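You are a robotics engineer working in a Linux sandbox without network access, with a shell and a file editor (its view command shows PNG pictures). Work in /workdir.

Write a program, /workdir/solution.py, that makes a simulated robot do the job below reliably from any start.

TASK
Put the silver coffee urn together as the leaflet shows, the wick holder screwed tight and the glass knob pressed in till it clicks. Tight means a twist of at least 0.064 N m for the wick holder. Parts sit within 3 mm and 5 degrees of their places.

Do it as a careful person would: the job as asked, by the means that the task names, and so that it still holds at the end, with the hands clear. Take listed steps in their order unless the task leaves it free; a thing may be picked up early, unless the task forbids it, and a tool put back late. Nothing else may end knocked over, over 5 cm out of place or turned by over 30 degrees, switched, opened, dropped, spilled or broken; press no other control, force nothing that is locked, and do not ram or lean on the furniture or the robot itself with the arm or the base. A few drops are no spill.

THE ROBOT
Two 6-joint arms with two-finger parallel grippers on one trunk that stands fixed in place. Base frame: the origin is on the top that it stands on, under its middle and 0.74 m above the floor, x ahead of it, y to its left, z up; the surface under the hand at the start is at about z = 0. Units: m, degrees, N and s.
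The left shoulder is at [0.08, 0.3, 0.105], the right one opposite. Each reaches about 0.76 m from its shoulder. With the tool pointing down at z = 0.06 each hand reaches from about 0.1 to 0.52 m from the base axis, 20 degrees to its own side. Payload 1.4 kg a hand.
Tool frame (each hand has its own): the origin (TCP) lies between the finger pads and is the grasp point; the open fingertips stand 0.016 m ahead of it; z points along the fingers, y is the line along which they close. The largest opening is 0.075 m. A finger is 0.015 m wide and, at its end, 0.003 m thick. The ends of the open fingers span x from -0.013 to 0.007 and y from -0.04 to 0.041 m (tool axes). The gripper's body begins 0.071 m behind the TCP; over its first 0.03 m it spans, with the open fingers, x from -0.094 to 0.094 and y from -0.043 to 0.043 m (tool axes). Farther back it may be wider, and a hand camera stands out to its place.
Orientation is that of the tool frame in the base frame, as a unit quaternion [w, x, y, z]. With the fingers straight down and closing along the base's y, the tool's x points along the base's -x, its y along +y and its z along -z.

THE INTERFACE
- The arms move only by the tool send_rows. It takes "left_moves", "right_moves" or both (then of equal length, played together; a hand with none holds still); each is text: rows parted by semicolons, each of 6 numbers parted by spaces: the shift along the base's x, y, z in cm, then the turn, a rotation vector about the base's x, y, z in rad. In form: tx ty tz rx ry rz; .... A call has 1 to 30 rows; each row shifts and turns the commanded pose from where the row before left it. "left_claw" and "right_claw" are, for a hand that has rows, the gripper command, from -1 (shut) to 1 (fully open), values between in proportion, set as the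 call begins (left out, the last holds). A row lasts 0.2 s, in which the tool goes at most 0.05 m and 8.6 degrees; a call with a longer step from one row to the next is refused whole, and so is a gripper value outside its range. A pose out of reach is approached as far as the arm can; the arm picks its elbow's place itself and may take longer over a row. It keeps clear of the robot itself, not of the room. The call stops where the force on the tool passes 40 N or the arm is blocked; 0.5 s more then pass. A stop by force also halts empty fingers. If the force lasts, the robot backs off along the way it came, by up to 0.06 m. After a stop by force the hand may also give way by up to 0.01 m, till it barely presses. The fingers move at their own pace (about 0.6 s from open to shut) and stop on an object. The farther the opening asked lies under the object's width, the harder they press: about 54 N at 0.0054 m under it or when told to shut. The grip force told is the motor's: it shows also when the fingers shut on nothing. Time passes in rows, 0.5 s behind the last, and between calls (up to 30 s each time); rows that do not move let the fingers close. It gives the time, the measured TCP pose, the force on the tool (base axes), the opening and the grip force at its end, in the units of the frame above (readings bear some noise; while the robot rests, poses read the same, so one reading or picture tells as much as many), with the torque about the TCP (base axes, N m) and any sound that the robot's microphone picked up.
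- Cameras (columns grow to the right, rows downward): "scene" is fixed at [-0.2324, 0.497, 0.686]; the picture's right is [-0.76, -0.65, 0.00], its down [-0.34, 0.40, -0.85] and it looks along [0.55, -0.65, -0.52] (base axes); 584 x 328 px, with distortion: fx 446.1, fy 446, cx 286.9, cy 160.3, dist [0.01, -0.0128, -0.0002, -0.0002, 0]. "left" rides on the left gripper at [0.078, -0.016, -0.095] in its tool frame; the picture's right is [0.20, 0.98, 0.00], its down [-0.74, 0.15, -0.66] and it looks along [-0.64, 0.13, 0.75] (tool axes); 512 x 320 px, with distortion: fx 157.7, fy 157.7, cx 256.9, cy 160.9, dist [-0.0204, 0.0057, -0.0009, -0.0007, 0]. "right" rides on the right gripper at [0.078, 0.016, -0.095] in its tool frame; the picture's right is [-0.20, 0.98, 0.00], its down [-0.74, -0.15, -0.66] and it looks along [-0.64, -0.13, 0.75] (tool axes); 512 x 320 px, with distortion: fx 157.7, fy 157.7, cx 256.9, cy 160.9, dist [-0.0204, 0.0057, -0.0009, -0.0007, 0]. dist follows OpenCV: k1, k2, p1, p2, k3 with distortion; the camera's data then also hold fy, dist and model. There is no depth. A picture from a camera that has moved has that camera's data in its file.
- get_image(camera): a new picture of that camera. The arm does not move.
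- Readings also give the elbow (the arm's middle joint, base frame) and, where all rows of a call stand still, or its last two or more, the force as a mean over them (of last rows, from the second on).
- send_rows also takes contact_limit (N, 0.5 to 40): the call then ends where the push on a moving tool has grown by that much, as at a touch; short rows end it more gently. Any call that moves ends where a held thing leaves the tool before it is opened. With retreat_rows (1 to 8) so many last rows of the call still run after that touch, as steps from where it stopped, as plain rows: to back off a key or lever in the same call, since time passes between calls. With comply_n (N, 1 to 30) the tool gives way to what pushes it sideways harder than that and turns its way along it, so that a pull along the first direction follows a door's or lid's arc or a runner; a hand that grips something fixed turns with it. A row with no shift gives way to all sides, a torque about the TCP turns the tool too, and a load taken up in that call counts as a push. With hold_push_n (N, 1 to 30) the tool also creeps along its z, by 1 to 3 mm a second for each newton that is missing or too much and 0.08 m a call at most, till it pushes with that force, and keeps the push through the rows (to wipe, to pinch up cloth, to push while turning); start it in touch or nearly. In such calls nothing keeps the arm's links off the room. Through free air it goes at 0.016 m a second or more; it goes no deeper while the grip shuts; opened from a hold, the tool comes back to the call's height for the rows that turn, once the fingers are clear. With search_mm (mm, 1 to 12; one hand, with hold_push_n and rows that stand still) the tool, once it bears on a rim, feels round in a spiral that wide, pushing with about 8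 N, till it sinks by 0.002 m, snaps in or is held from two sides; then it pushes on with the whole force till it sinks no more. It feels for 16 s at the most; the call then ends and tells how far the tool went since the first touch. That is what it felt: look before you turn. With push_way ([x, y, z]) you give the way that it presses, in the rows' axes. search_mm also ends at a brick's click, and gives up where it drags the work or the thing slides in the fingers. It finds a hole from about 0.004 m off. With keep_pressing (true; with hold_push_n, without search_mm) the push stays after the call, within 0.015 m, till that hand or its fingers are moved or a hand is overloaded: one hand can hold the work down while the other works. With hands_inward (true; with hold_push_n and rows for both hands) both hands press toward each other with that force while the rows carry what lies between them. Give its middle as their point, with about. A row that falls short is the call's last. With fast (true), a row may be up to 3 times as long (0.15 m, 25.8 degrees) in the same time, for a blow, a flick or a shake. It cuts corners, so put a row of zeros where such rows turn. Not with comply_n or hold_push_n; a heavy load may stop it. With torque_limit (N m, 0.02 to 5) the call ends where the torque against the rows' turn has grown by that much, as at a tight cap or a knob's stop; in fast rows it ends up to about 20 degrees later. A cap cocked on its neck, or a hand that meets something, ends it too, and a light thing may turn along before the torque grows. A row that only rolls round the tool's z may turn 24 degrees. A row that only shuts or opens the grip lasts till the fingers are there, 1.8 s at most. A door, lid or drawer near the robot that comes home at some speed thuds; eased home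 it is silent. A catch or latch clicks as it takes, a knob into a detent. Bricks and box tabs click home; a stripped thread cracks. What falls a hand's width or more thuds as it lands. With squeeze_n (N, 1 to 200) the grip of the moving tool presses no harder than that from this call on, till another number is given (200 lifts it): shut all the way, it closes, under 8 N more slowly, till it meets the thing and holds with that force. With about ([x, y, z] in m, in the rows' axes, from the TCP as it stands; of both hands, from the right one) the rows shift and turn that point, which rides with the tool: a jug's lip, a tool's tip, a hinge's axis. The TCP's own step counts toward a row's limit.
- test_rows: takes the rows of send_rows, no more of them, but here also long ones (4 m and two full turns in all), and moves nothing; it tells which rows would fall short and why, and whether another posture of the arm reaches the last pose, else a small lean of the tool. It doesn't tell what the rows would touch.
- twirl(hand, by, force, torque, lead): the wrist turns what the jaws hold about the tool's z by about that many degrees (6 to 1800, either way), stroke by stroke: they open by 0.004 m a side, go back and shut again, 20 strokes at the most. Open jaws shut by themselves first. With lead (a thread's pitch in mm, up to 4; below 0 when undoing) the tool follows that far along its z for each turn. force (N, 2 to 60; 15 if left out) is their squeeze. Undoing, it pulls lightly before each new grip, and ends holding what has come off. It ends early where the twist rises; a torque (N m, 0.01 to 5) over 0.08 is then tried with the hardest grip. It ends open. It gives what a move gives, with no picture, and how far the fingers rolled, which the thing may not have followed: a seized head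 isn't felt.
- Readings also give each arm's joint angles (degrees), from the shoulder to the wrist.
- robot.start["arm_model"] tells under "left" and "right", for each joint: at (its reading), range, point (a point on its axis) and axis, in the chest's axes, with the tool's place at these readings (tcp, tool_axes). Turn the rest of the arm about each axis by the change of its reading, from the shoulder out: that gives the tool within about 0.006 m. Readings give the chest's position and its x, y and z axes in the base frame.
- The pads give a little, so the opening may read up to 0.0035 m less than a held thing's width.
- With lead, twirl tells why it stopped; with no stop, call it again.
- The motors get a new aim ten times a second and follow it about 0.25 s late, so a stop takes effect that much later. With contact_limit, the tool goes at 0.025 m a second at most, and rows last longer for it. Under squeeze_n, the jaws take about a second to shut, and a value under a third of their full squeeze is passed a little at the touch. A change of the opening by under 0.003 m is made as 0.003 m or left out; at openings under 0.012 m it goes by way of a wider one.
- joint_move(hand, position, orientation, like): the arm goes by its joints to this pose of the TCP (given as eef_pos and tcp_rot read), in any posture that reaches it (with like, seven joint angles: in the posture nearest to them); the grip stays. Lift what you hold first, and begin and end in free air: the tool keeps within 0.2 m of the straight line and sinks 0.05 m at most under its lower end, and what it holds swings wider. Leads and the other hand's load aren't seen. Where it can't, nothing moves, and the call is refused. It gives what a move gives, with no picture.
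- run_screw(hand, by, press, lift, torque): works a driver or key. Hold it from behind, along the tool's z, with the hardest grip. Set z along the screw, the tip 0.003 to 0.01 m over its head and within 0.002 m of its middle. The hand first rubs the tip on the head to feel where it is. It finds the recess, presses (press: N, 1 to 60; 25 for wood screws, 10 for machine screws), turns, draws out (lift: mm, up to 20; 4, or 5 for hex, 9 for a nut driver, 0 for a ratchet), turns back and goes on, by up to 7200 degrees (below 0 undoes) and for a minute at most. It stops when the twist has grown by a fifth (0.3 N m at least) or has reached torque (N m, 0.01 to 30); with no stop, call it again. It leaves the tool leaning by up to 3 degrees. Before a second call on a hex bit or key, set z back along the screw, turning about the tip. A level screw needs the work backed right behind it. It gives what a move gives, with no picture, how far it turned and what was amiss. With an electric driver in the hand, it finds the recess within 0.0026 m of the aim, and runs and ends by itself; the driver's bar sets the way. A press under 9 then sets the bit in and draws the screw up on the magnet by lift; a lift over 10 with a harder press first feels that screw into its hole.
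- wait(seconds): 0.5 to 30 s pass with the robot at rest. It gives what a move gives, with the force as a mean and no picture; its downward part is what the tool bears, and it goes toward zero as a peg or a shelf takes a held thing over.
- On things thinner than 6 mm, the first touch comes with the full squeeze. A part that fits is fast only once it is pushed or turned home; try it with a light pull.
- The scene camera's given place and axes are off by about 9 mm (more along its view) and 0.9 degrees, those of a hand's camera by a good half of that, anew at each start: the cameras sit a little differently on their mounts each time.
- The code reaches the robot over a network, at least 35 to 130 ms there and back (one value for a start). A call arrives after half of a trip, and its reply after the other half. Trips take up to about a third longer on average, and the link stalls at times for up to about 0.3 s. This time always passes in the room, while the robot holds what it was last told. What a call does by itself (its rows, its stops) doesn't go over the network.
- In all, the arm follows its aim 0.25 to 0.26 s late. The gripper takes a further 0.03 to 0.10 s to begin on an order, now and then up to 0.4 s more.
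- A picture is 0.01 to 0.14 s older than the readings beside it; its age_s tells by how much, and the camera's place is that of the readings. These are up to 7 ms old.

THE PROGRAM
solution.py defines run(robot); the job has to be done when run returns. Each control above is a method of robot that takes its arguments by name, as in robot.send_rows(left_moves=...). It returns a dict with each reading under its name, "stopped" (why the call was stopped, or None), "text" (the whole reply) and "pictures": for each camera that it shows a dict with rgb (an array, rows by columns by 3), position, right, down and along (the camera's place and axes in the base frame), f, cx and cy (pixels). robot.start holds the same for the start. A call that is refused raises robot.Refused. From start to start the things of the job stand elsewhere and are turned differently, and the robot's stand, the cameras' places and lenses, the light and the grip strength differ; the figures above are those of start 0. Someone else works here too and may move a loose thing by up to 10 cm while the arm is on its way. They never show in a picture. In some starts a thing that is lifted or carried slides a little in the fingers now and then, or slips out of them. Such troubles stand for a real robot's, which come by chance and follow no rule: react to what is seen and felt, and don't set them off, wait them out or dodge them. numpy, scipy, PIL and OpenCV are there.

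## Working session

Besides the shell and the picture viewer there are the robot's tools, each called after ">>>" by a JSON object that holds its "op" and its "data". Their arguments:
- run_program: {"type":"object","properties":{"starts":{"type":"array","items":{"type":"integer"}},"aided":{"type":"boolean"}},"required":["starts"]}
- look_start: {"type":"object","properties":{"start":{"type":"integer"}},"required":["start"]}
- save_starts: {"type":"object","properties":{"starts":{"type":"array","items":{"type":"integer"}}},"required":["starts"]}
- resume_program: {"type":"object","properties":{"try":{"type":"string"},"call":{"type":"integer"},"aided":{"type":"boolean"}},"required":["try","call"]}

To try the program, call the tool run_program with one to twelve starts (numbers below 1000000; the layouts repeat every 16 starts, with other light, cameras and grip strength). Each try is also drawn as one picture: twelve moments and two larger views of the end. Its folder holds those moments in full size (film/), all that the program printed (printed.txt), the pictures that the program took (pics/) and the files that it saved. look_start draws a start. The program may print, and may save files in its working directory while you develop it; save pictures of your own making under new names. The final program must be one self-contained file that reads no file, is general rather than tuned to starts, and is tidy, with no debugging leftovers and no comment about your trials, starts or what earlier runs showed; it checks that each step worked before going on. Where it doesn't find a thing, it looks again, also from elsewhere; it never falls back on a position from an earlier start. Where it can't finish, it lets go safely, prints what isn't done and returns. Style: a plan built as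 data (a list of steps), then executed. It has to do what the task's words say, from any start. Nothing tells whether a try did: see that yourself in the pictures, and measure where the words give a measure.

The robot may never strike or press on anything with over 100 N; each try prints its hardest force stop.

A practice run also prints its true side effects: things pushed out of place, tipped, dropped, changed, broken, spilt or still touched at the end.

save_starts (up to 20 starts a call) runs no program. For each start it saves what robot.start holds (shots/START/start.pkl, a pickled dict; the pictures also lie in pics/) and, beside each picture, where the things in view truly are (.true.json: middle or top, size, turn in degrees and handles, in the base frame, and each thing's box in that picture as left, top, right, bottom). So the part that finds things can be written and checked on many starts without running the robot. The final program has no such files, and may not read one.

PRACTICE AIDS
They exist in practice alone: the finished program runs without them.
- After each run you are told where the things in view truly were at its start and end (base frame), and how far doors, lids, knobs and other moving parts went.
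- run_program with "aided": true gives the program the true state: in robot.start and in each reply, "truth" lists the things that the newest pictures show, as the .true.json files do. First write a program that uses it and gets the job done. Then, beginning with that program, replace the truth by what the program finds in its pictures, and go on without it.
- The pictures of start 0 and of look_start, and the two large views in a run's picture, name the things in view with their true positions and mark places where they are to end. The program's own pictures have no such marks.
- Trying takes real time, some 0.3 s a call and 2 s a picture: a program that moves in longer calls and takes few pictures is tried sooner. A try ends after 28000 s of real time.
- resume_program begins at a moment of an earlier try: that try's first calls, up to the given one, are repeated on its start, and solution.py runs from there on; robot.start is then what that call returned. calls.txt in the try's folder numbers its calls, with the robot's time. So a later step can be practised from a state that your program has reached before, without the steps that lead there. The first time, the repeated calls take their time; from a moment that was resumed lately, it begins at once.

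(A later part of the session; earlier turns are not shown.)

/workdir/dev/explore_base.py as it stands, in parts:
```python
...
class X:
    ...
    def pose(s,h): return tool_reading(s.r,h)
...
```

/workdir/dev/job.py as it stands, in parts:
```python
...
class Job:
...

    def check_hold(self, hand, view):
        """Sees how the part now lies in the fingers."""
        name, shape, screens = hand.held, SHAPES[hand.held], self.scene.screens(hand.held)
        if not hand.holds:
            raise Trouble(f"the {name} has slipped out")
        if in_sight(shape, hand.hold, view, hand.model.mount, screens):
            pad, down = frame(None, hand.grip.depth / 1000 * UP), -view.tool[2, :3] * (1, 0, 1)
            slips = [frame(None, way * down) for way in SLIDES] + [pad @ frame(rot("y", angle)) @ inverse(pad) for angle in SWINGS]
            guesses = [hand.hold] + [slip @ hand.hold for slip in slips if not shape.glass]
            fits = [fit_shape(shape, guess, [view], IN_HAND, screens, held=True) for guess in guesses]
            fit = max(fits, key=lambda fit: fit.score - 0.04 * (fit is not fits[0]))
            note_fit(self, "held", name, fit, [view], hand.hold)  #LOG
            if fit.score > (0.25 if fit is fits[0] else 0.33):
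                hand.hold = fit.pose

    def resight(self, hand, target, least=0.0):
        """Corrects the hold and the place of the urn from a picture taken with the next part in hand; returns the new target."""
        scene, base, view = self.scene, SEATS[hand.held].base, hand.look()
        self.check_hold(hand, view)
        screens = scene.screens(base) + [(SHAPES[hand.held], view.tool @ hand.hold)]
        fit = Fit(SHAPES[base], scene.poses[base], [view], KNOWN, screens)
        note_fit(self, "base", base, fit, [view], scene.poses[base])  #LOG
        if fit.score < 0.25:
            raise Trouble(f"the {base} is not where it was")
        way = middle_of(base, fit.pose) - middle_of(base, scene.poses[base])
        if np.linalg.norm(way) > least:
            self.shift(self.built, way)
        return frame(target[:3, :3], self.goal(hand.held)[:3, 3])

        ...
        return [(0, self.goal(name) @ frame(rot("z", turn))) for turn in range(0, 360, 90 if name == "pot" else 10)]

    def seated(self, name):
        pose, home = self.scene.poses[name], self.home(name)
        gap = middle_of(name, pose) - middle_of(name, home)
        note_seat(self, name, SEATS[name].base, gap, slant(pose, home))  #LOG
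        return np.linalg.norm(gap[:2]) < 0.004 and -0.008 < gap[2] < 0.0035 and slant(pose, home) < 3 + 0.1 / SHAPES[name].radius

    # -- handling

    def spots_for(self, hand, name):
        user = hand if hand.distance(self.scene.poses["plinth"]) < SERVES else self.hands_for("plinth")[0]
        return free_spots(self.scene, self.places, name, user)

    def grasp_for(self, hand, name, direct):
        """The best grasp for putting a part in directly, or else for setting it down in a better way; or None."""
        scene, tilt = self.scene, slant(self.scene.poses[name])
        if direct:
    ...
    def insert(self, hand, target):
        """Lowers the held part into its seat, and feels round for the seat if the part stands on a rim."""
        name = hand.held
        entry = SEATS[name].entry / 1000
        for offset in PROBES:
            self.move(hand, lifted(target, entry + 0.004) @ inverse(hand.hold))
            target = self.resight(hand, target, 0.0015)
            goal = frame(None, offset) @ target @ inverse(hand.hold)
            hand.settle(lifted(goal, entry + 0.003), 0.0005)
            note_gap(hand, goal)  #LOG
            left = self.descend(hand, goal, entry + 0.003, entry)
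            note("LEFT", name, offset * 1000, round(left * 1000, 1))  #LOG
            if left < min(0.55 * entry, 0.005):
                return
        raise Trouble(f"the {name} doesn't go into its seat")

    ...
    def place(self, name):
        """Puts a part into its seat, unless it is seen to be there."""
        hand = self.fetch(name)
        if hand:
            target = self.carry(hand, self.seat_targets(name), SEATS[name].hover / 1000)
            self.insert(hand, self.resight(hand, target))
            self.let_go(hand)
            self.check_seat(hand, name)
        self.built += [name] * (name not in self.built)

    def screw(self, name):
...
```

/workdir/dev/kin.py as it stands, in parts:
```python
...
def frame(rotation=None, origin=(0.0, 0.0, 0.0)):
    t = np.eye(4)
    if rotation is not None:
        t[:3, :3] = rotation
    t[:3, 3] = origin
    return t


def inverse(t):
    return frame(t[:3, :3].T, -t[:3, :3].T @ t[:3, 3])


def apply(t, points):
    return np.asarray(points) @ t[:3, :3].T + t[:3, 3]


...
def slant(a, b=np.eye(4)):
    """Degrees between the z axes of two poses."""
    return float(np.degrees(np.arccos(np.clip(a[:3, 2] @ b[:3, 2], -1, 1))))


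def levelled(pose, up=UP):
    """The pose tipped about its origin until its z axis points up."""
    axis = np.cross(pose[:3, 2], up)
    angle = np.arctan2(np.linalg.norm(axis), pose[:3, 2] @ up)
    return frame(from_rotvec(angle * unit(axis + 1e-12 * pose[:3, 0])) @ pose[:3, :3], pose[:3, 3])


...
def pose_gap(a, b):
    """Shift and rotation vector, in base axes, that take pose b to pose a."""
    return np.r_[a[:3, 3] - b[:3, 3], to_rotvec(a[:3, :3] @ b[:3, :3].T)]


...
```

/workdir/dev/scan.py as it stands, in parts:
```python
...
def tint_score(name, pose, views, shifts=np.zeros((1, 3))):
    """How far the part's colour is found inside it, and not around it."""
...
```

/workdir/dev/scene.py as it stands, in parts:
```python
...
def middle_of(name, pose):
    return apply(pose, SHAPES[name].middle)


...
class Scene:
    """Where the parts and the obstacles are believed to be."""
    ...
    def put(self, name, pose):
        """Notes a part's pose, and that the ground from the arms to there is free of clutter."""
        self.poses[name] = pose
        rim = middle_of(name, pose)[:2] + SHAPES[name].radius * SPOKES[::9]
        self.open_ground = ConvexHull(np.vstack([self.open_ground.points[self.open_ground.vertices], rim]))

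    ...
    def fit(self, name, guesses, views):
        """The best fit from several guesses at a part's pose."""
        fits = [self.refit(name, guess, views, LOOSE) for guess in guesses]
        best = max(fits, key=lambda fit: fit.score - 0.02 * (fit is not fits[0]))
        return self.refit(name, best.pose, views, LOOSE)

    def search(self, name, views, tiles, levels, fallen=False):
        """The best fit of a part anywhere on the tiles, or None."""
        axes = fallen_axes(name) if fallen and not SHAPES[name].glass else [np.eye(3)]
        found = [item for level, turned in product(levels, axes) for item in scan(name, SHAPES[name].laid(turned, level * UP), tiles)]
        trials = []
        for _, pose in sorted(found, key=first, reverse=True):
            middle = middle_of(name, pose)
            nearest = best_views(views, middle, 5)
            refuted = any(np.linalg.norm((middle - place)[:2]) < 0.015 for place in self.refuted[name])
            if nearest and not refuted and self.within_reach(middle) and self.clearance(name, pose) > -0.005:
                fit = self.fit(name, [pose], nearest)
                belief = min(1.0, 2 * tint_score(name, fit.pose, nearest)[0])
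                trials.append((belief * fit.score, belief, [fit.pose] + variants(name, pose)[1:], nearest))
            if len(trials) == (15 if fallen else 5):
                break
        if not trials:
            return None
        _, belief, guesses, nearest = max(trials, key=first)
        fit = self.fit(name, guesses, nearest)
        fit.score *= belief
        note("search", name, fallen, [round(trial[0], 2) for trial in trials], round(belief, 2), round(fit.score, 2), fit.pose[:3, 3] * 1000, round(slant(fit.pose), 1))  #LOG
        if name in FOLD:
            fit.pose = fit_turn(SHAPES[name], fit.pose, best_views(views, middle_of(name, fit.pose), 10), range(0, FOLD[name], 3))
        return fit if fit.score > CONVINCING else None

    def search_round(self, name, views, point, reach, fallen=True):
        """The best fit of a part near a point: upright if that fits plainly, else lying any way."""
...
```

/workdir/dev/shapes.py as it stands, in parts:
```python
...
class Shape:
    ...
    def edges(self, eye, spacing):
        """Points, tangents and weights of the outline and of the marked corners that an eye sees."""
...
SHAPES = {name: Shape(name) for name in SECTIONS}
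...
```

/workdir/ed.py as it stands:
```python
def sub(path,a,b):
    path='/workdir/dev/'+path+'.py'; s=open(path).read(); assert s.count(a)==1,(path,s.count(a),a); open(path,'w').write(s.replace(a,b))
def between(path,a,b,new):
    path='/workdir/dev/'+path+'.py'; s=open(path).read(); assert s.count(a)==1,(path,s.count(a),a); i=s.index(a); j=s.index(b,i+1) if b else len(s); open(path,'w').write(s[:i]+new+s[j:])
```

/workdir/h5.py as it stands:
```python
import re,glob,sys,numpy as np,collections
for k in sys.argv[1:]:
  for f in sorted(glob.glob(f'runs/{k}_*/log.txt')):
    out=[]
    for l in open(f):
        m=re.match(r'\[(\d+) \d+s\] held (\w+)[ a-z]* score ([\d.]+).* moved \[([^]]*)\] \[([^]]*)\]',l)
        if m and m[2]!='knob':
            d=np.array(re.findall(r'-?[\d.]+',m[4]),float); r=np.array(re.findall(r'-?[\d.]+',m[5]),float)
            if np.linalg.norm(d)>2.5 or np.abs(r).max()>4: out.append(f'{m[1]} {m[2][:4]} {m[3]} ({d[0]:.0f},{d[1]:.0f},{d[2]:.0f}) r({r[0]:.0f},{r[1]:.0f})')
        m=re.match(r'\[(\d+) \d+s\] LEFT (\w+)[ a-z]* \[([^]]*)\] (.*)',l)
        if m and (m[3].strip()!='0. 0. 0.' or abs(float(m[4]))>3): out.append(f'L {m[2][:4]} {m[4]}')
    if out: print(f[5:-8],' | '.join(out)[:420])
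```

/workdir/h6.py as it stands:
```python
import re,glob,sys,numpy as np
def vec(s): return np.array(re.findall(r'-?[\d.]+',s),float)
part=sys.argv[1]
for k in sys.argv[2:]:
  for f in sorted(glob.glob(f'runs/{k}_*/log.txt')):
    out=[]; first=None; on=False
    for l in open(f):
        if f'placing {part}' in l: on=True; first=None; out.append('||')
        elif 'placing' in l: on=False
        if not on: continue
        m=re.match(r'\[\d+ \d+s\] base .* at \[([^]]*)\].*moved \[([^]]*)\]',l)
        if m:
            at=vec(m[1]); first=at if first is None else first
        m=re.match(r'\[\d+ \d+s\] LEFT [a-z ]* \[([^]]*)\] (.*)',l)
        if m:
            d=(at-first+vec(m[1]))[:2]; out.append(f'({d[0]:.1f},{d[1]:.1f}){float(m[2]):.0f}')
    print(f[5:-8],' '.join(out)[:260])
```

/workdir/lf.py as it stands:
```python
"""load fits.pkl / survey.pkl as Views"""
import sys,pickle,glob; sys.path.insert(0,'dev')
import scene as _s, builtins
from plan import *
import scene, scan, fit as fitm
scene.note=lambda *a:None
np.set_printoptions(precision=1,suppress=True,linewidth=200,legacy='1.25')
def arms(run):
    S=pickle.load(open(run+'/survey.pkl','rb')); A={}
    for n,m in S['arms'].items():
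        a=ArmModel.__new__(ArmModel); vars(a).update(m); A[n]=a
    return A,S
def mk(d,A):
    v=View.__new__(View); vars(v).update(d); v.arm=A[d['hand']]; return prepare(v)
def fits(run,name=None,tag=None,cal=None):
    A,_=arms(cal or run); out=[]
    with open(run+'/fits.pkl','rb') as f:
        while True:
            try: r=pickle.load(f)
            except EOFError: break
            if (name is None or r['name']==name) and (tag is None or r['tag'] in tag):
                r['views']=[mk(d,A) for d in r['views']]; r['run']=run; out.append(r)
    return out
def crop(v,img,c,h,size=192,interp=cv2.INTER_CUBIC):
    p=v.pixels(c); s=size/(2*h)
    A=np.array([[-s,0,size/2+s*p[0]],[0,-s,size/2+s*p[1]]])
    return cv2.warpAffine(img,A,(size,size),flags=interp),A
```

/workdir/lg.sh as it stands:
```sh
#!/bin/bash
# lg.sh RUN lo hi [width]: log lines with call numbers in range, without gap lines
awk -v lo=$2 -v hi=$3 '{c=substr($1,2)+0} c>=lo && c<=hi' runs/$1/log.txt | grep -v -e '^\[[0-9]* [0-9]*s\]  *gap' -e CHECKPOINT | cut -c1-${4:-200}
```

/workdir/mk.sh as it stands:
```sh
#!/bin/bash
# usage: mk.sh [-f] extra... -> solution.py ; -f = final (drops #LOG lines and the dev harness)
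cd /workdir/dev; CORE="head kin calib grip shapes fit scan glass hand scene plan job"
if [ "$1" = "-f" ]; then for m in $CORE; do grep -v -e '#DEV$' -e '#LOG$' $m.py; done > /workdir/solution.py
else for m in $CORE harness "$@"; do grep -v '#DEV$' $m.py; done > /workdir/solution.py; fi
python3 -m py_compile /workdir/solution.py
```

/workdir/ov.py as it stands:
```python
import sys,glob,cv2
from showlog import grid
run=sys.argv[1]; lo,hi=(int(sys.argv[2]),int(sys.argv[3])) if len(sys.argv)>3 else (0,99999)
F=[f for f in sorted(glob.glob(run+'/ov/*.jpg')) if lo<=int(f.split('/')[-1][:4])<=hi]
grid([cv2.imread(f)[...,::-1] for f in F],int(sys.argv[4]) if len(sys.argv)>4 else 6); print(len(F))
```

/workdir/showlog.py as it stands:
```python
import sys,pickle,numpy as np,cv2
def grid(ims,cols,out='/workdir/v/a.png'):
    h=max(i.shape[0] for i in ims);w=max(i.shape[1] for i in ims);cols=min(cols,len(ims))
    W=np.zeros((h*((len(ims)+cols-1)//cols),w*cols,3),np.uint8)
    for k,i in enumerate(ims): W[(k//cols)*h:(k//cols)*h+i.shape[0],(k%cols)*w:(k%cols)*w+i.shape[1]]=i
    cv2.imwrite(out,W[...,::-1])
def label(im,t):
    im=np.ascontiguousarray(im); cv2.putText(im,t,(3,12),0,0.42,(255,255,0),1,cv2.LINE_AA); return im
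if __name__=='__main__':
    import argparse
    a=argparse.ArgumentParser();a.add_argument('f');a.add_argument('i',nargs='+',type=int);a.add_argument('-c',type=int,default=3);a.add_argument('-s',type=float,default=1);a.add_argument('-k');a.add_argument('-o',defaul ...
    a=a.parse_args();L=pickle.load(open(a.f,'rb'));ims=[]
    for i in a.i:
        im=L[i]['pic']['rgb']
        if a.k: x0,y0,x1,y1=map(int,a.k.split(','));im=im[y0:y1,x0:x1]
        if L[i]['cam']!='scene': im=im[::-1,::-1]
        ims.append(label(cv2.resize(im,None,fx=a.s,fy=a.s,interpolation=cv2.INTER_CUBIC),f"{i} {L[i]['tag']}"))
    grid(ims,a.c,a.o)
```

```bash
cd /workdir && grep -E "SEAT|base |plinth" runs/027_start113/log.txt | grep -v "gap" | sed -E 's/yaw[^|]*//g' | cut -c1-170 | head -32; grep -h "SEAT" runs/02[67]*/log.txt | grep -v knob | sed -E 's/true@.*//' | python3 -c "
import sys,re,numpy as np,collections
D=collections.defaultdict(list)
for l in sys.stdin:
    m=re.search(r'SEAT ([a-z ]*) \[([^]]*)\] tilt ([\d.]+)',l); g=np.array(re.findall(r'-?[\d.]+',m[2]),float); D[m[1]].append((np.hypot(*g[:2]),g[2],float(m[3])))
for k,v in D.items():
    v=np.array(v); print(k,len(v),np.sort(v[:,0])[-6:].round(1),v[:,1].min(),v[:,1].max(),np.sort(v[:,2])[-3:])
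"; python3 ov.py runs/027_start113 370 452
```

```text
[80 84s] search plinth False [0.59, 0.59, 0.58, 0.58, 0.29] 1.0 0.58 [324.1 78.2 -3.4] 0.3
[80 84s]  plinth [324.1 78.1 3.6] tilt 0.3 true@80 [328. 85. 7.] 
[112 130s] base plinth score 0.65 [65.] at [323.4 79.3 -3.2] tilt 0.3 moved [-0.7 1.1 0.2] [-0.4 -0.1 -0. ] true@112 [328. 85. 7.] 
[114 135s] base plinth score 0.59 [59.] at [324.4 78.6 -3. ] tilt 0.6 moved [ 1. -0.7 0.2] [-0.7 -0.5 -0. ] true@114 [328. 85. 7.] 
[129 161s] SEAT burner [-0.2 -0.5 0.6] tilt 0.0 true@129 [327. 85. 23.] | true@129 [328. 85. 7.] 
[157 198s] base burner score 0.46 [46.] at [322.8 79.4 5.2] tilt 0.3 moved [-0.5 0.6 -0.3] [ 0. -0. 0.] true@157 [327. 85. 23.] 
[159 202s] base burner score 0.46 [46.] at [322.8 79.6 5.3] tilt 0.5 moved [0. 0.2 0.1] [0.1 0.2 0. ] true@159 [327. 85. 23.] 
[174 228s] SEAT wick holder [ 1.1 -1.4 0.5] tilt 0.0 true@174 [328. 85. 44.] | true@174 [328. 85. 23.] 
[362 435s] base plinth score 0.59 [59.] at [323.5 78.3 -3.9] tilt 0.3 moved [ 0.6 -1.6 -0.5] [-0.1 0.1 -0. ] true@362 [328. 85. 7.] 
[365 441s] base plinth score 0.59 [59.] at [323.8 78.2 -3.3] tilt 0.2 moved [ 0.3 -0.2 0.6] [ 0. -0.2 0. ] true@365 [328. 85. 7.] 
[381 471s] SEAT stand [-0. 0.7 3.3] tilt 2.5 true@381 [328. 84. 39.] | true@381 [328. 85. 7.] 
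[423 515s] base stand score 0.41 [41.] at [324.5 77.8 7. ] tilt 3.2 moved [ 0.2 0. -0.4] [-0.5 -1. 0. ] true@423 [328. 84. 39.] 
[425 519s] base stand score 0.41 [41.] at [324.1 78. 6.5] tilt 2.8 moved [ 0.1 -0.2 -0.5] [-0.3 -0.6 0. ] true@425 [328. 84. 39.] 
[443 554s] SEAT pot [ 3.5 -5. -2.2] tilt 1.2 true@443 [337. 98. 107.] | true@443 [328. 84. 39.] 
[452 563s] SEAT pot [ 2.8 -4. -0.8] tilt 3.7 true@452 [337. 98. 107.] | true@452 [328. 84. 39.] 
[469 586s] base stand score 0.41 [41.] at [324.3 77.8 6.7] tilt 3.0 moved [ 0.4 -0.3 -0.3] [-0.4 -0.8 0. ] true@469 [328. 84. 39.] 
[471 590s] base stand score 0.40 [40.] at [324.2 77.9 6.5] tilt 2.9 moved [ 0.3 -0.1 -0.2] [-0.6 -0.4 0. ] true@471 [328. 84. 39.] 
[490 628s] SEAT pot [ 3.8 -4.2 -1.4] tilt 2.5 true@490 [339. 97. 107.] | true@490 [328. 85. 39.] 
[499 637s] SEAT pot [ 4. -3.7 -1.3] tilt 3.2 true@499 [339. 97. 107.] | true@499 [328. 85. 39.] 
[515 659s] base stand score 0.42 [42.] at [325. 78.4 6.4] tilt 3.0 moved [ 1.1 0.4 -0.2] [-0.1 -1. 0. ] true@515 [329. 85. 39.] 
[517 664s] base stand score 0.42 [42.] at [324.9 78.3 6.6] tilt 2.3 moved [ 0.4 -0.2 0.2] [-0.3 0.4 -0. ] true@517 [329. 85. 39.] 
[534 696s] SEAT pot [ 3.9 -4.5 -1.5] tilt 1.8 true@534 [338. 98. 107.] | true@534 [329. 85. 39.] 
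[543 705s] SEAT pot [ 3.7 -4.1 -1. ] tilt 3.1 true@543 [338. 98. 107.] | true@543 [329. 85. 39.] 
[558 728s] base stand score 0.42 [42.] at [324.8 78.1 6.4] tilt 3.0 moved [ 0.3 -0.4 -0.1] [-0.1 -1. 0. ] true@558 [329. 85. 39.] 
[560 733s] base stand score 0.42 [42.] at [324.7 78.1 6.4] tilt 2.4 moved [ 0.4 -0.1 0.1] [-0.4 0.4 -0. ] true@560 [329. 85. 39.] 
[577 767s] SEAT pot [ 3.2 -4. -0.5] tilt 2.7 true@577 [340. 97. 107.] | true@577 [329. 85. 39.] 
[586 775s] SEAT pot [ 3.9 -3.6 -0.9] tilt 3.4 true@586 [340. 97. 107.] | true@586 [329. 85. 39.] 
[602 798s] base stand score 0.45 [45.] at [324.6 78.1 6.1] tilt 2.8 moved [ 0.3 -0.1 -0.2] [-0.4 -0.3 0. ] true@602 [329. 84. 39.] 
[604 803s] base stand score 0.46 [46.] at [324.7 78.1 5.7] tilt 2.9 moved [ 0.2 -0.3 -0.4] [-0.9 0.3 -0. ] true@604 [329. 84. 39.] 
[622 840s] SEAT pot [ 2.5 -4.6 -1.9] tilt 0.7 true@622 [339. 98. 107.] | true@622 [329. 84. 39.] 
burner 19 [0.7 0.9 0.9 1.  1.2 1.7] -0.4 1.4 [0.  0.  1.4]
wick holder 19 [1.2 1.3 1.3 1.4 1.4 1.8] -0.5 2.3 [1.9 2.4 2.6]
stand 19 [0.7 0.8 1.  1.1 1.4 1.5] -0.7 3.3 [0.3 0.8 2.5]
pot 27 [5.3 5.4 5.5 5.7 6.  6.1] -2.2 0.9 [3.2 3.4 3.7]
stem 19 [0.9 0.9 1.1 1.3 1.6 3.6] -0.8 1.2 [0.7 0.9 5. ]
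basket 18 [1.  1.1 1.1 1.4 1.5 2.3] -0.8 0.7 [0.1 0.1 3.6]
spreader 18 [1.2 1.3 1.4 1.4 1.6 1.6] -1.0 0.3 [0.2 0.9 1.2]
lid 18 [1.2 1.2 1.3 1.5 1.8 2.2] -0.9 0.5 [0.1 0.2 0.2]
14
```

View /workdir/v/a.png

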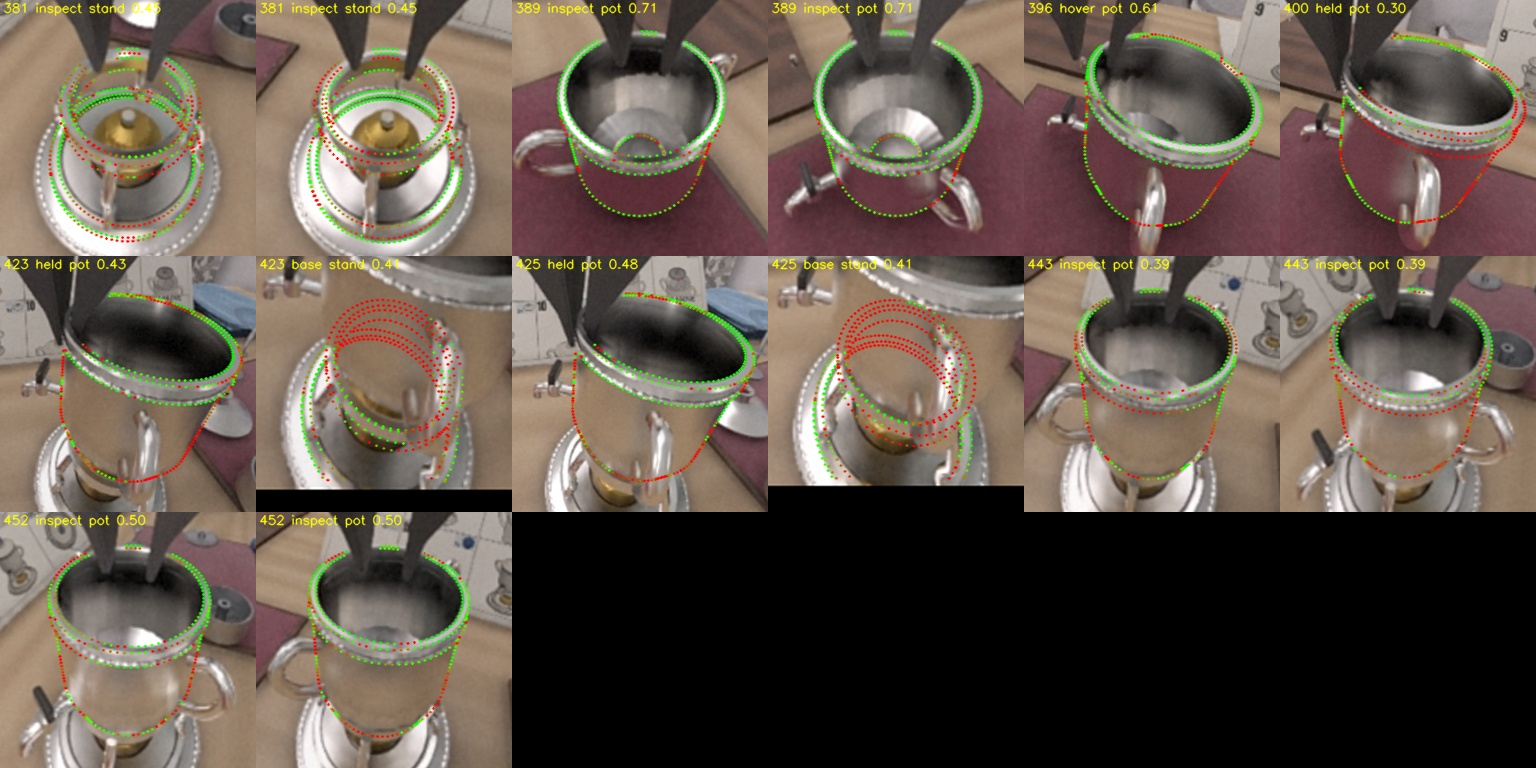

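```bash
cd /workdir && ./lg.sh 027_start113 381 381 140 | sed -E 's/true@.*//'; ./lg.sh 027_start113 623 760 140 | sed -E 's/true@.*//' | head -24; echo; grep -n -B6 -A4 "TROUBLE" runs/027_start116/log.txt | grep -v gap | sed -E 's/yaw.*//' | cut -c1-170 | head -14; python3 h6.py wick 027; grep -h "LEFT knob" runs/027*/log.txt | cut -d' ' -f3- | tr '\n' ' '; python3 h5.py 027 | cut -c1-250
```

```text
[381 471s]  free 0.45 tilt 2.2, seated 0.39
[381 471s] inspect stand score 0.45 [43. 46.] at [324.2 77.8 7.5] tilt 2.2 moved [ 1.3 -1.3 0.8] [-1.6 -0.5 6.4] 
[381 471s] SEAT stand [-0. 0.7 3.3] tilt 2.5 
[623 840s]   
[631 848s]  free 0.31 tilt 2.8, seated 0.24
[631 848s] inspect pot score 0.31 [29. 31.] at [327.1 75.6 59.7] tilt 2.8 moved [ 0.7 0.2 -0.2] [ 0.1 -0.2 -0.2] 
[631 848s] search pot False [0.23, 0.25, 0.18, 0.23, 0.22] 1.0 0.27 [465.3 -47.4 3. ] 7.8
[631 848s] search pot True [0.52, 0.41, 0.24, 0.3, 0.32, 0.27, 0.28, 0.27, 0.23, 0.3, 0.29, 0.26, 0.24, 0.4, 0.32] 1.0 0.52 [375.6 158.2 39.
[639 885s] inspect pot score 0.08 [ 4. 10.] at [376.4 159.7 40. ] tilt 38.8 moved [0.8 1.5 0.1] [ 3.2 67.1 83.5] 
[639 885s] search pot False [0.29, 0.12, 0.2, 0.2, 0.15] 1.0 0.3 [487.9 74.8 5.1] 4.1
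[639 885s] search pot True [0.5, 0.48, 0.5, 0.44, 0.43, 0.47, 0.24, 0.26, 0.22, 0.48, 0.26, 0.37, 0.28, 0.37, 0.38] 1.0 0.5 [314.9 247.2 40.
[647 923s] inspect pot score 0.06 [7. 5.] at [304.4 251.4 37.4] tilt 38.9 moved [-10.5 4.2 -2.8] [ -15.3 -76.9 -108.2] 
[647 923s] search pot False [0.16, 0.23, 0.2, 0.18, 0.31] 1.0 0.3 [296.7 149.7 -8.5] 3.2
[647 923s] search pot True [0.43, 0.43, 0.45, 0.46, 0.33, 0.46, 0.37, 0.45, 0.16, 0.37, 0.2, 0.39, 0.13, 0.45, 0.35] 1.0 0.45 [483.8 135.2 6
[655 962s] inspect pot score 0.12 [ 7. 14.] at [483.3 134.7 71.6] tilt 88.3 moved [-0.5 -0.5 2.4] [ -0.1 -80.6 -3.9] 
[655 962s] search pot False [0.26, 0.17, 0.21, 0.2, 0.13] 1.0 0.52 [513.5 326.3 22.2] 23.8
[668 974s] inspect pot score 0.05 [7. 2.] at [515.7 328.5 24.1] tilt 22.0 moved [2.2 2.2 2. ] [ 1. -42.3 -96.5] 
[668 974s] search pot False [0.24, 0.18, 0.18, 0.17, 0.12] 1.0 0.25 [446.8 523.8 3.4] 5.9
[668 974s] search pot True [0.2, 0.27, 0.32, 0.23, 0.23, 0.23, 0.24, 0.13, 0.26, 0.31, 0.23, 0.23, 0.26, 0.23, 0.24] 1.0 0.32 [443.6 417.4 7
[683 1014s] search pot False [0.22, 0.16, 0.12, 0.2, 0.16] 1.0 0.22 [508. 556.7 -1.5] 1.7
[683 1014s] search pot True [0.35, 0.27, 0.34, 0.37, 0.39, 0.4, 0.31, 0.34, 0.18, 0.19, 0.35, 0.28, 0.32, 0.39, 0.18] 1.0 0.39 [486.5 137.2 
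[725 1090s] search pot False [0.2, 0.18, 0.23, 0.2, 0.15] 1.0 0.23 [466.3 -84.9 -8.4] 4.1
[725 1090s] search pot True [0.02, 0.04, 0.65, 0.17, 0.28, 0.22, 0.16, 0.24, 0.03, 0.3, 0.03, 0.15, 0.21, 0.31, 0.02] 1.0 0.65 [106.9 361. 6
[725 1090s] TROUBLE place pot the pot can't be made out
[726 1090s]   
[726 1090s] FAILED place pot
[728 1123s] None

156-[592 767s] inspect spreader score 0.78 [79. 69.] at [270.9 86.6 138.7] tilt 0.5 moved [ 1. -0.6 1.4] [-0.7 0.8 0. ] true@592 [265. 85. 148.] 
157-[592 767s] SEAT spreader [ 1.2 1.1 -0.8] tilt 0.1 true@592 [265. 85. 148.] 
158-[592 767s] CHECKPOINT place spreader
159-[602 779s] inspect lid score 0.87 [84. 86.] at [360.7 -81.3 5. ] tilt 0.7 moved [-0.9 0.7 -0.2] [ 0.2 -0.2 -1.1] true@602 [355. -85. 25.] 
160-[604 779s] grasp lid right 26.6 pitch 25 [ 35.4 11.2 111.6 32.5 1.2 1.9]
161-[608 789s] hover lid score 0.13 [13.] at [358.9 -79.8 5.1] tilt 0.6 moved [-1.8 1.4 0.1] [ 0.5 -0.6 -0. ] true@608 [265. -75. 25.] 
162:[608 789s] TROUBLE place lid the lid is not where it was
163-[609 789s]   true@609 [265. -75. 25.] 
164-[609 789s] CHECKPOINT trouble
165-[620 802s] inspect lid score 0.11 [10. 12.] at [357.6 -80.7 10.3] tilt 4.7 moved [-3.1 0.6 5.3] [ 3. -4.3 -0.2] true@620 [265. -75. 25.] 
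166-[620 802s] search lid False [0.83, 0.62, 0.27, 0.21, 0.21] 1.0 0.83 [271.5 -73. 7. ] 0.5
027_start112 || (0.3,-0.6)6 (1.6,-0.6)6 (0.9,-1.1)-1
027_start113 || (0.0,0.2)0
027_start114 || (0.2,0.4)0
027_start115 
027_start116 || (0.4,-0.3)0
027_start117 || (0.2,0.4)0
027_start118 
027_start119 || (-0.2,0.0)0
027_start120 
027_start121 
027_start124 || (0.5,0.1)7 (2.6,-0.4)6 (1.7,-1.5)6 (0.6,-1.8)7 (0.2,-0.5)6 (0.8,0.4)6 (2.4,0.5)5 (3.4,-0.4)5 (3.3,-1.8)5 (2.0,-2.4)5 (1.7,-2.5)5 (1.1,-2.7)5 (-0.1,-1.3)5 (-0.6,-0.3)4 (0.0,0.8)4 (0.3,1.5)-0
027_start127 
LEFT knob [0. 0. 0.] -2.0 LEFT knob [0. 0. 0.] -3.2 LEFT knob [0. 0. 0.] -2.6 LEFT knob [0. 0. 0.] -2.2 LEFT knob [0. 0. 0.] -2.3 LEFT knob [0. 0. 0.] -2.1 027_start112 160 wick 0.40 (-0,0,0) r(-0,-4) | L wick 6.1 | L wick 5.9 | 172 wick 0.48 (-1,-0,2) r(-0,-1) | L wick -1.3 | 336 pot 0.40 (-3,1,1) r(-1,-1)
027_start113 400 pot 0.30 (-3,1,1) r(-1,-2) | 423 pot 0.43 (3,-1,-1) r(1,3) | 464 pot 0.39 (-3,-1,0) r(0,-1) | 510 pot 0.56 (-1,0,4) r(-1,-0) | 553 pot 0.35 (-3,-0,0) r(1,-2) | 597 pot 0.33 (-3,1,0) r(-0,-1) | 602 pot 0.45 (4,-1,-1) r(1,4)
027_start114 280 stan 0.44 (-6,1,0) r(0,-6) | L stan 3.5 | L stan 2.7 | L knob -3.2
027_start116 326 pot 0.33 (-3,0,1) r(-0,-1)
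027_start119 134 burn 0.54 (-0,0,2) r(-1,8) | 368 stan 0.35 (9,2,0) r(-2,10) | L pot 4.4 | 441 pot 0.55 (5,-0,4) r(-0,2) | L pot -0.0 | 696 bask 0.50 (2,1,1) r(0,-1)
027_start124 104 burn 0.56 (-2,-0,2) r(-0,-2) | L wick 6.6 | L wick 6.5 | L wick 6.5 | L wick 6.6 | L wick 6.3 | L wick 5.8 | L wick 5.2 | L wick 5.2 | L wick 5.0 | L wick 5.0 | L wick 4.8 | L wick 4.7 | L wick 4.7 | L wick 4.5 | L wick 4.5 | L wick 
```

```bash
cd /workdir && grep -E "wick|base burner|SEAT burner|inspect burner" runs/027_start124/log.txt | grep -E "hover|grasp|held|placing|base|SEAT|LEFT|inspect" | sed -E 's/yaw.*//; s/score //; s/wick holder//; s/ [0-9]+s\]/]/' | cut -c1-150 | head -24; python3 ov.py runs/027_start124 118 172
```

```text
[88] inspect burner 0.42 [44. 36.] at [217.9 217.3 7.8] tilt 4.5 moved [-0.5 0.8 1.8] [ 1.9 3.3 -0.3] true@88 [221. 216. 23.] 
[126] inspect burner 0.51 [51. 44.] at [228.5 83.5 5.5] tilt 1.2 moved [-0.6 -0.5 0.5] [ 0.4 1.3 -0. ] true@126 [231. 83. 23.] 
[126] SEAT burner [-0.1 -0.7 0.2] tilt 0.0 true@126 [231. 83. 23.] 
[134] inspect  0.62 [55. 60.] at [284.2 234. 6.6] tilt 1.4 moved [-0.4 -0.9 1.1] [-2.1 0.1 0.4] true@134 [288. 233. 19.] 
[138] grasp  left 26 pitch 0 [-13.5 6.9 121.2 53.5 -0.5 15.5]
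[142] hover  0.52 [52.] at [284.2 234.3 6.6] tilt 1.6 moved [-0. 0.2 0. ] [ 0. 0.2 -0. ] true@142 [288. 233. 19.] 
[146] held  0.48 [48.] at [-1.3 -0.7 18.7] tilt 179.7 moved [ 0. -0.7 0.2] [-0.1 0.3 0. ] 
[147] placing  0.55 tilt 0 [229.2 83.5 30.8] [-51.7 12.2 108.5 59.1 -0.1 1.7]
[151] held  0.44 [44.] at [-1.2 -0.4 18.7] tilt 179.6 moved [0.1 0.3 0.1] [ 0.3 0.1 -0. ] 
[151] base burner 0.50 [50.] at [228.4 83. 5.4] tilt 1.1 moved [-0.1 -0.5 -0.1] [-0.1 -0.1 0. ] true@151 [231. 83. 23.] 
[153] held  0.42 [42.] at [-1.2 -0.5 18.8] tilt 178.5 moved [ 0. -0.1 0.1] [0.3 1. 0. ] 
[153] base burner 0.45 [45.] at [228.9 83.1 5.4] tilt 1.2 moved [0.5 0. 0. ] [ 0. -0. -0.] true@153 [231. 83. 23.] 
[155] LEFT  [0. 0. 0.] 6.6
[157] held  0.47 [47.] at [-1.1 -0.5 18.9] tilt 177.5 moved [ 0.1 -0. 0.1] [0. 1. 0.] 
[157] base burner 0.52 [52.] at [229.9 82.6 5.6] tilt 1.0 moved [ 1.5 -0.4 0.2] [-0. -0.2 0. ] true@157 [231. 83. 23.] 
[159] LEFT  [ 1.1 -0. 0. ] 6.5
[161] held  0.41 [41.] at [-1.1 -0.4 19. ] tilt 177.2 moved [-0.1 0.1 0.1] [-0.1 0.3 0. ] 
[161] base burner 0.55 [55.] at [229.5 82.5 5.4] tilt 1.2 moved [-0.3 -0.2 -0.2] [ 0.1 -0.1 -0. ] true@161 [231. 83. 23.] 
[168] LEFT  [ 0.6 -1. 0. ] 6.5
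[170] held  0.41 [41.] at [-1.1 -0.4 19. ] tilt 176.9 moved [-0. 0. 0.] [-0. 0.3 0. ] 
[170] base burner 0.51 [51.] at [229.5 82.2 5.4] tilt 1.2 moved [-0.3 -0.5 -0.1] [ 0.1 -0. -0. ] true@170 [231. 83. 23.] 
[175] LEFT  [-0.5 -1. 0. ] 6.6
[177] held  0.39 [39.] at [-1.1 -0.3 19.1] tilt 176.4 moved [0. 0.1 0.1] [-0.3 0.5 0. ] 
[177] base burner 0.50 [50.] at [229.7 82.5 5.5] tilt 1.1 moved [-0.1 -0.1 -0.1] [ 0.1 -0.1 -0. ] true@177 [231. 83. 23.] 
16
```

View /workdir/v/a.png

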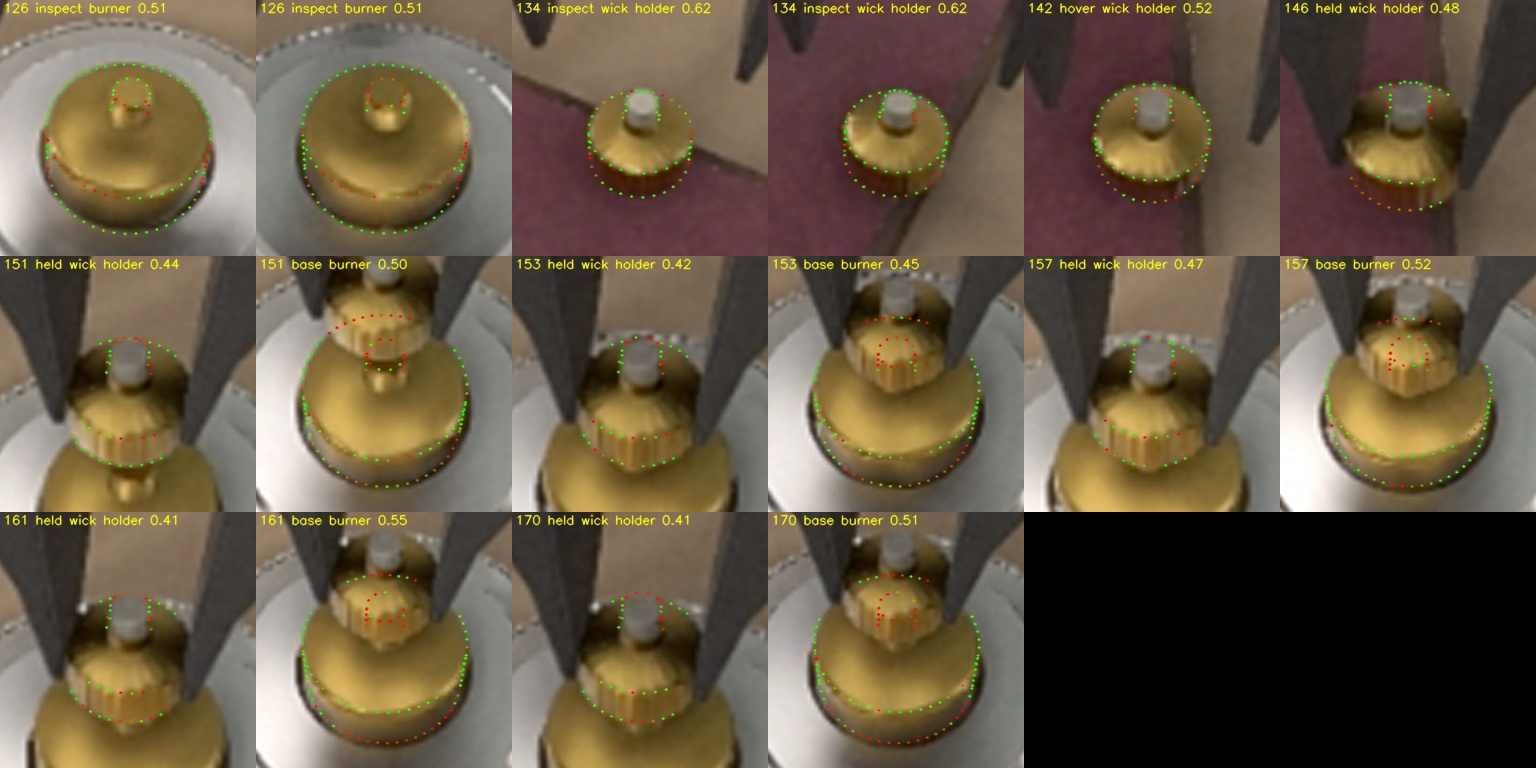

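```bash
cd /workdir && cat > t3.py <<'E'
from lf import *
R=fits('runs/027_start113','pot',('inspect',))
A,S=arms('runs/027_start113')
for r in R[-5:-1]:
    sc=Scene(); sc.table=r['table']; sc.poses=dict(r['poses'])
    f=sc.search_round('pot',r['views'],middle_of('pot',r['before']),0.12)
    if f:
        m=middle_of('pot',f.pose)
        full=[SHAPES['pot'].edges(apply(inverse(f.pose),v.pose[:3,3]),2.5*np.linalg.norm(v.pose[:3,3]-m)/v.focal[0])[2].sum() for v in r['views']]
        print(r['call'],round(f.score,2),f.merits,f.sizes,np.array(full),m*1000,slant(f.pose),[round(np.linalg.norm(v.pose[:3,3]-m),3) for v in r['views']])
E
timeout 500 python3 t3.py
```

```text
631 0.52 [94.4] [170.] [290. 170.] [377.1 185.8  73.3] 39.66236601900961 [0.192, 0.276]
639 0.5 [111.5] [212.] [212. 317.] [315.7 274.3  73.9] 38.762157056878635 [0.226, 0.174]
647 0.45 [48.2] [98.] [162. 100.] [482.9 178.5  71.7] 86.65212488864812 [0.337, 0.293]
655 0.52 [74.9] [133.] [158. 270.] [514.4 343.7  61.8] 23.776266546687214 [0.307, 0.199]
```

```bash
cd /workdir && python3 - <<'E'
from ed import *
sub('job','''        self.built += [name] * (name not in self.built)
''','''        self.adopt(name)
''')
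sub('job','''    # -- handling
''','''    def adopt(self, name):
        """Counts a seated part to the urn. Its seat tells its height and its axis better than a picture does."""
        pose, home = self.scene.poses[name], self.home(name)
        aside = np.clip(middle_of(name, pose) - middle_of(name, home), -0.0015, 0.0015) * (1, 1, 0)
        self.scene.put(name, frame(levelled(pose, home[:3, 2])[:3, :3], home[:3, 3] + aside))
        self.built += [name] * (name not in self.built)

    # -- handling
''')
sub('job','np.linalg.norm(gap[:2]) < 0.004 and','np.linalg.norm(gap[:2]) < 0.006 and')
sub('job','def check_hold(self, hand, view):','def check_hold(self, hand, view, least=0.0):')
sub('job','''            if fit.score > (0.25 if fit is fits[0] else 0.33):
''','''            if fit.score > (0.25 if fit is fits[0] else 0.33) and np.linalg.norm(pose_gap(fit.pose, hand.hold)[:3]) > least:
''')
sub('job','''        self.check_hold(hand, view)
        screens''','''        self.check_hold(hand, view, least)
        screens''')
sub('job','self.resight(hand, target, 0.0015)','self.resight(hand, target, 0.0025)')
sub('job','''"""Corrects the hold and the place of the urn from a picture taken with the next part in hand; returns the new target."""''','''"""Corrects the hold and the place of the urn, where a picture shows them off by more than least; returns the new target."""''')
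sub('scene','''belief = min(1.0, 2 * tint_score(name, fit.pose, nearest)[0])''','''belief = min(1.0, 2 * tint_score(name, fit.pose, nearest)[0]) * (1 if len(nearest) > 1 else 0.7)''')
E
./mk.sh x1; ./lg.sh 027_start119 100 215 150 | sed -E 's/yaw.*tilt/tilt/; s/score //; s/ [0-9]+s\]/]/' | grep -v -e "free " | head -24;  ./lg.sh 027_start119 630 720 150 | sed -E 's/yaw.*tilt/tilt/; s/score //; s/ [0-9]+s\]/]/' | grep -v -e "free " | head -14
```

```text
[123] grasp burner left 44.8 pitch -15 [-31.7 -12.1 137.6 54.4 3.4 27.6]
[130] hover burner 0.61 [61.] at [193.3 207.1 6.7] tilt 17.0 moved [ 0.1 -0.5 0.3] [-0.2 -0.1 -0.1] true@130 [189. 207. 20.] tilt
[134] held burner 0.54 [54.] at [-4.5 0.1 24.7] tilt 172.4 moved [-0. 0.1 1.7] [-1. 7.7 -0.2] 
[135] placing burner 2.76 tilt 0 [317.1 88.7 4.7] [-40.1 33.4 85.3 69. -0. -8.1]
[137]  !! stopped in row 5 (left hand): the held thing left the tool; the commanded pose is now the measured one {} 
[137] TROUBLE place burner the left arm has stopped: stopped in row 5 (left hand): the held thing left the tool; the commanded pose is now the me
[138]   true@138 [226. 178. 19.] tilt 13
[146] inspect burner 0.13 [ 7. 17.] at [266.7 151.8 10.4] tilt 18.1 moved [1.9 2.2 5.7] [ 4.8 -17.4 0.3] true@146 [226. 178. 19.] yaw 100.0
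[146] search burner False [0.5, 0.38, 0.3, 0.29, 0.12] 1.0 0.5 [227. 180.9 2.6] 13.5
[154] inspect burner 0.49 [37. 56.] at [226.2 180.8 3.9] tilt 15.1 moved [-0.8 -0.1 1.2] [ 1.3 2.2 -0.8] true@154 [226. 178. 19.] yaw 100.0
[162] grasp burner left 44.8 pitch 0 [-48.1 11.7 119.6 61.8 7.5 -29.4]
[166] hover burner 0.38 [38.] at [224.7 181.5 3.6] tilt 14.5 moved [-1.5 0.7 -0.2] [-0.5 -0.1 -0. ] true@166 [226. 178. 19.] tilt
[171] held burner 0.43 [43.] at [-2.1 0.3 24. ] tilt 177.6 moved [-1.1 0.3 0.1] [-1.6 -1.7 -0. ] 
[172] placing burner 3.24 tilt 0 [317.1 88.7 4.7] [-39.5 28.1 92.4 61.6 -1.3 -8.2]
[178] held burner 0.53 [53.] at [-2.2 0.2 24.6] tilt 177.3 moved [-0.2 -0.1 0.6] [-0.2 -0.3 -0. ] 
[178] base plinth 0.65 [65.] at [315.6 88.7 -3.5] tilt 0.9 moved [-1.2 0.1 -0.1] [-0. -0.4 -0. ] true@178 [318. 90. 7.] tilt 0
[180] held burner 0.70 [70.] at [-2.2 0.3 24.1] tilt 176.6 moved [ 0. 0.1 -0.5] [-0.5 -0.5 -0. ] 
[180] base plinth 0.65 [65.] at [315.9 89. -3.6] tilt 0.9 moved [ 0.4 0.3 -0.1] [ 0.1 -0.3 0. ] true@180 [318. 90. 7.] tilt 0
[184] LEFT burner [0. 0. 0.] -0.9
[195] inspect burner 0.53 [48. 52.] at [316.5 88.1 5.2] tilt 1.2 moved [-0.6 0.1 1.2] [-0.1 1.8 -0. ] true@195 [318. 90. 23.] yaw 130.0 til
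[195] SEAT burner [ 0.7 -0.6 0.7] tilt 0.0 true@195 [318. 90. 23.] tilt 0
[206] inspect wick holder 0.59 [56. 54.] at [358.6 226.1 4.8] tilt 1.9 moved [-0.6 0.5 -0.2] [ 1.4 1.1 -0.1] true@206 [358. 228. 19.] yaw -
[211] grasp wick holder left 26 pitch -5 [-20.3 24.9 99.4 61.5 2.8 -38.4]
[215] hover wick holder 0.61 [61.] at [358. 226.3 4.7] tilt 1.8 moved [-0.6 0.3 -0.1] [-0. -0.1 -0. ] true@215 [358. 228. 19.] yaw -98.0 ti
[631] grasp basket right 13 pitch 25 [ 53.4 2. 123.9 29. -0.9 -2.5]
[635] hover basket 0.49 [49.] at [261.2 -36.1 4.6] tilt 0.2 moved [ 1.9 -0.3 0. ] [-0.4 -0. -0. ] true@635 [261. -36. 24.] tilt 0
[639] held basket 0.51 [51.] at [ 8.8 -0.7 30.2] tilt 154.3 moved [-0.3 -0.7 -0. ] [-0.8 0.9 0.4] 
[640] placing basket 1.08 tilt 0 [319.2 88.4 106.2] [57.3 28.7 66.5 59.2 -2.6 -3.4]
[696] held basket 0.50 [50.] at [11.3 0.1 31. ] tilt 155.0 moved [2.5 0.8 0.8] [ 0.3 -0.7 -0.2] 
[696] base pot 0.55 [55.] at [317. 88.4 60.6] tilt 0.8 moved [-0.1 0.3 -0.1] [ 0.4 -0.5 -0. ] true@696 [329. 101. 107.] tilt 0
[698] held basket 0.51 [51.] at [11.5 0. 31.4] tilt 154.8 moved [ 0.2 -0.1 0.4] [ 0.5 0.2 -0.2] 
[698] base pot 0.55 [55.] at [317.3 88. 60.2] tilt 1.2 moved [ 0.7 -0.1 -0.4] [ 0.3 -0. -0. ] true@698 [329. 101. 107.] tilt 0
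[710] LEFT basket [0. 0. 0.] -0.2
```

```bash
cd /workdir && grep -E "left the tool|slipped out" runs/0{19,2}*/printed.txt | sed -E 's/runs\///; s/\/printed.txt//; s/: the (left|right) arm has stopped.*//' ; ls -d runs/0{19,2}*_start* | wc -l; for r in 026_start103 027_start119; do grep -E "^1(2[6-9]|3[0-9]) " runs/$r/moves.txt | sed -E 's/F \[.*T \[[^]]*\]//' | cut -c1-150 | tail -9; done; python3 ov.py runs/027_start119 122 134
```

```text
019_start37:place pot: the left arm was stopped: stopped in row 6 (left hand): the held thing left the tool; the commanded pose is now the measured one
021_start52:place burner
021_start52:place spreader
026_start103:place the burner
026_start110:place the stand
027_start119:place the burner
027_start119:place the basket
61
129 left rows 9 {'left_claw': 0.5680000000000001} tcp [182.3 205.4 102. ] lag [-0.5 -0.  -1.2]  w 0.0592 0.1
130 left rows 6 {'left_claw': 0.5680000000000001} tcp [188.  205.5  76.9] lag [-0.5 -1.1  2.4]  w 0.0592 0.0
131 left rows 16 {} tcp [188.9 207.6  49.2] lag [ 0.3  0.9 -0.2]  w 0.0592 0.2
133 left rows 15 {} tcp [188.8 207.4  29.4] lag [-0.3  0.2  0. ]  w 0.0592 0.1
134 left rows 1 {'squeeze_n': 30, 'left_claw': -1.0} tcp [188.8 207.4  29.4] lag [-0.2  0.3 -0. ]  w 0.0425 29.3
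135 left rows 3 {} tcp [188.5 207.9  47.7] lag [-0.1  0.7 -2.1]  w 0.0425 29.2
139 left rows 8 {} tcp [233.9 162.   71. ] lag [-85.8  72.    7.8]  w 0.0 0.1
127 left rows 8 {'left_claw': 0.5680000000000001} tcp [198.2 192.8 106.1] lag [-1.8  1.  -1.6]  w 0.0592 0.0
128 left rows 7 {'left_claw': 0.5680000000000001} tcp [188.8 204.5  76.2] lag [ 0.7 -1.8  1.3]  w 0.0592 0.1
129 left rows 16 {} tcp [188.5 206.8  50.3] lag [0.5 0.4 0.4]  w 0.0592 0.1
131 left rows 14 {} tcp [188.5 206.7  29.9] lag [-0.1 -0.1 -0.3]  w 0.0592 0.0
132 left rows 1 {'squeeze_n': 30, 'left_claw': -1.0} tcp [188.1 206.5  29.6] lag [ 0.   0.4 -0.5]  w 0.0428 28.1
133 left rows 3 {} tcp [187.9 206.8  46.9] lag [-0.2  0.4 -3.2]  w 0.0428 27.9
137 left rows 8 {} tcp [263.  150.2  70.8] lag [-54.3  58.1  12.7]  w 0.0132 0.0
2
```

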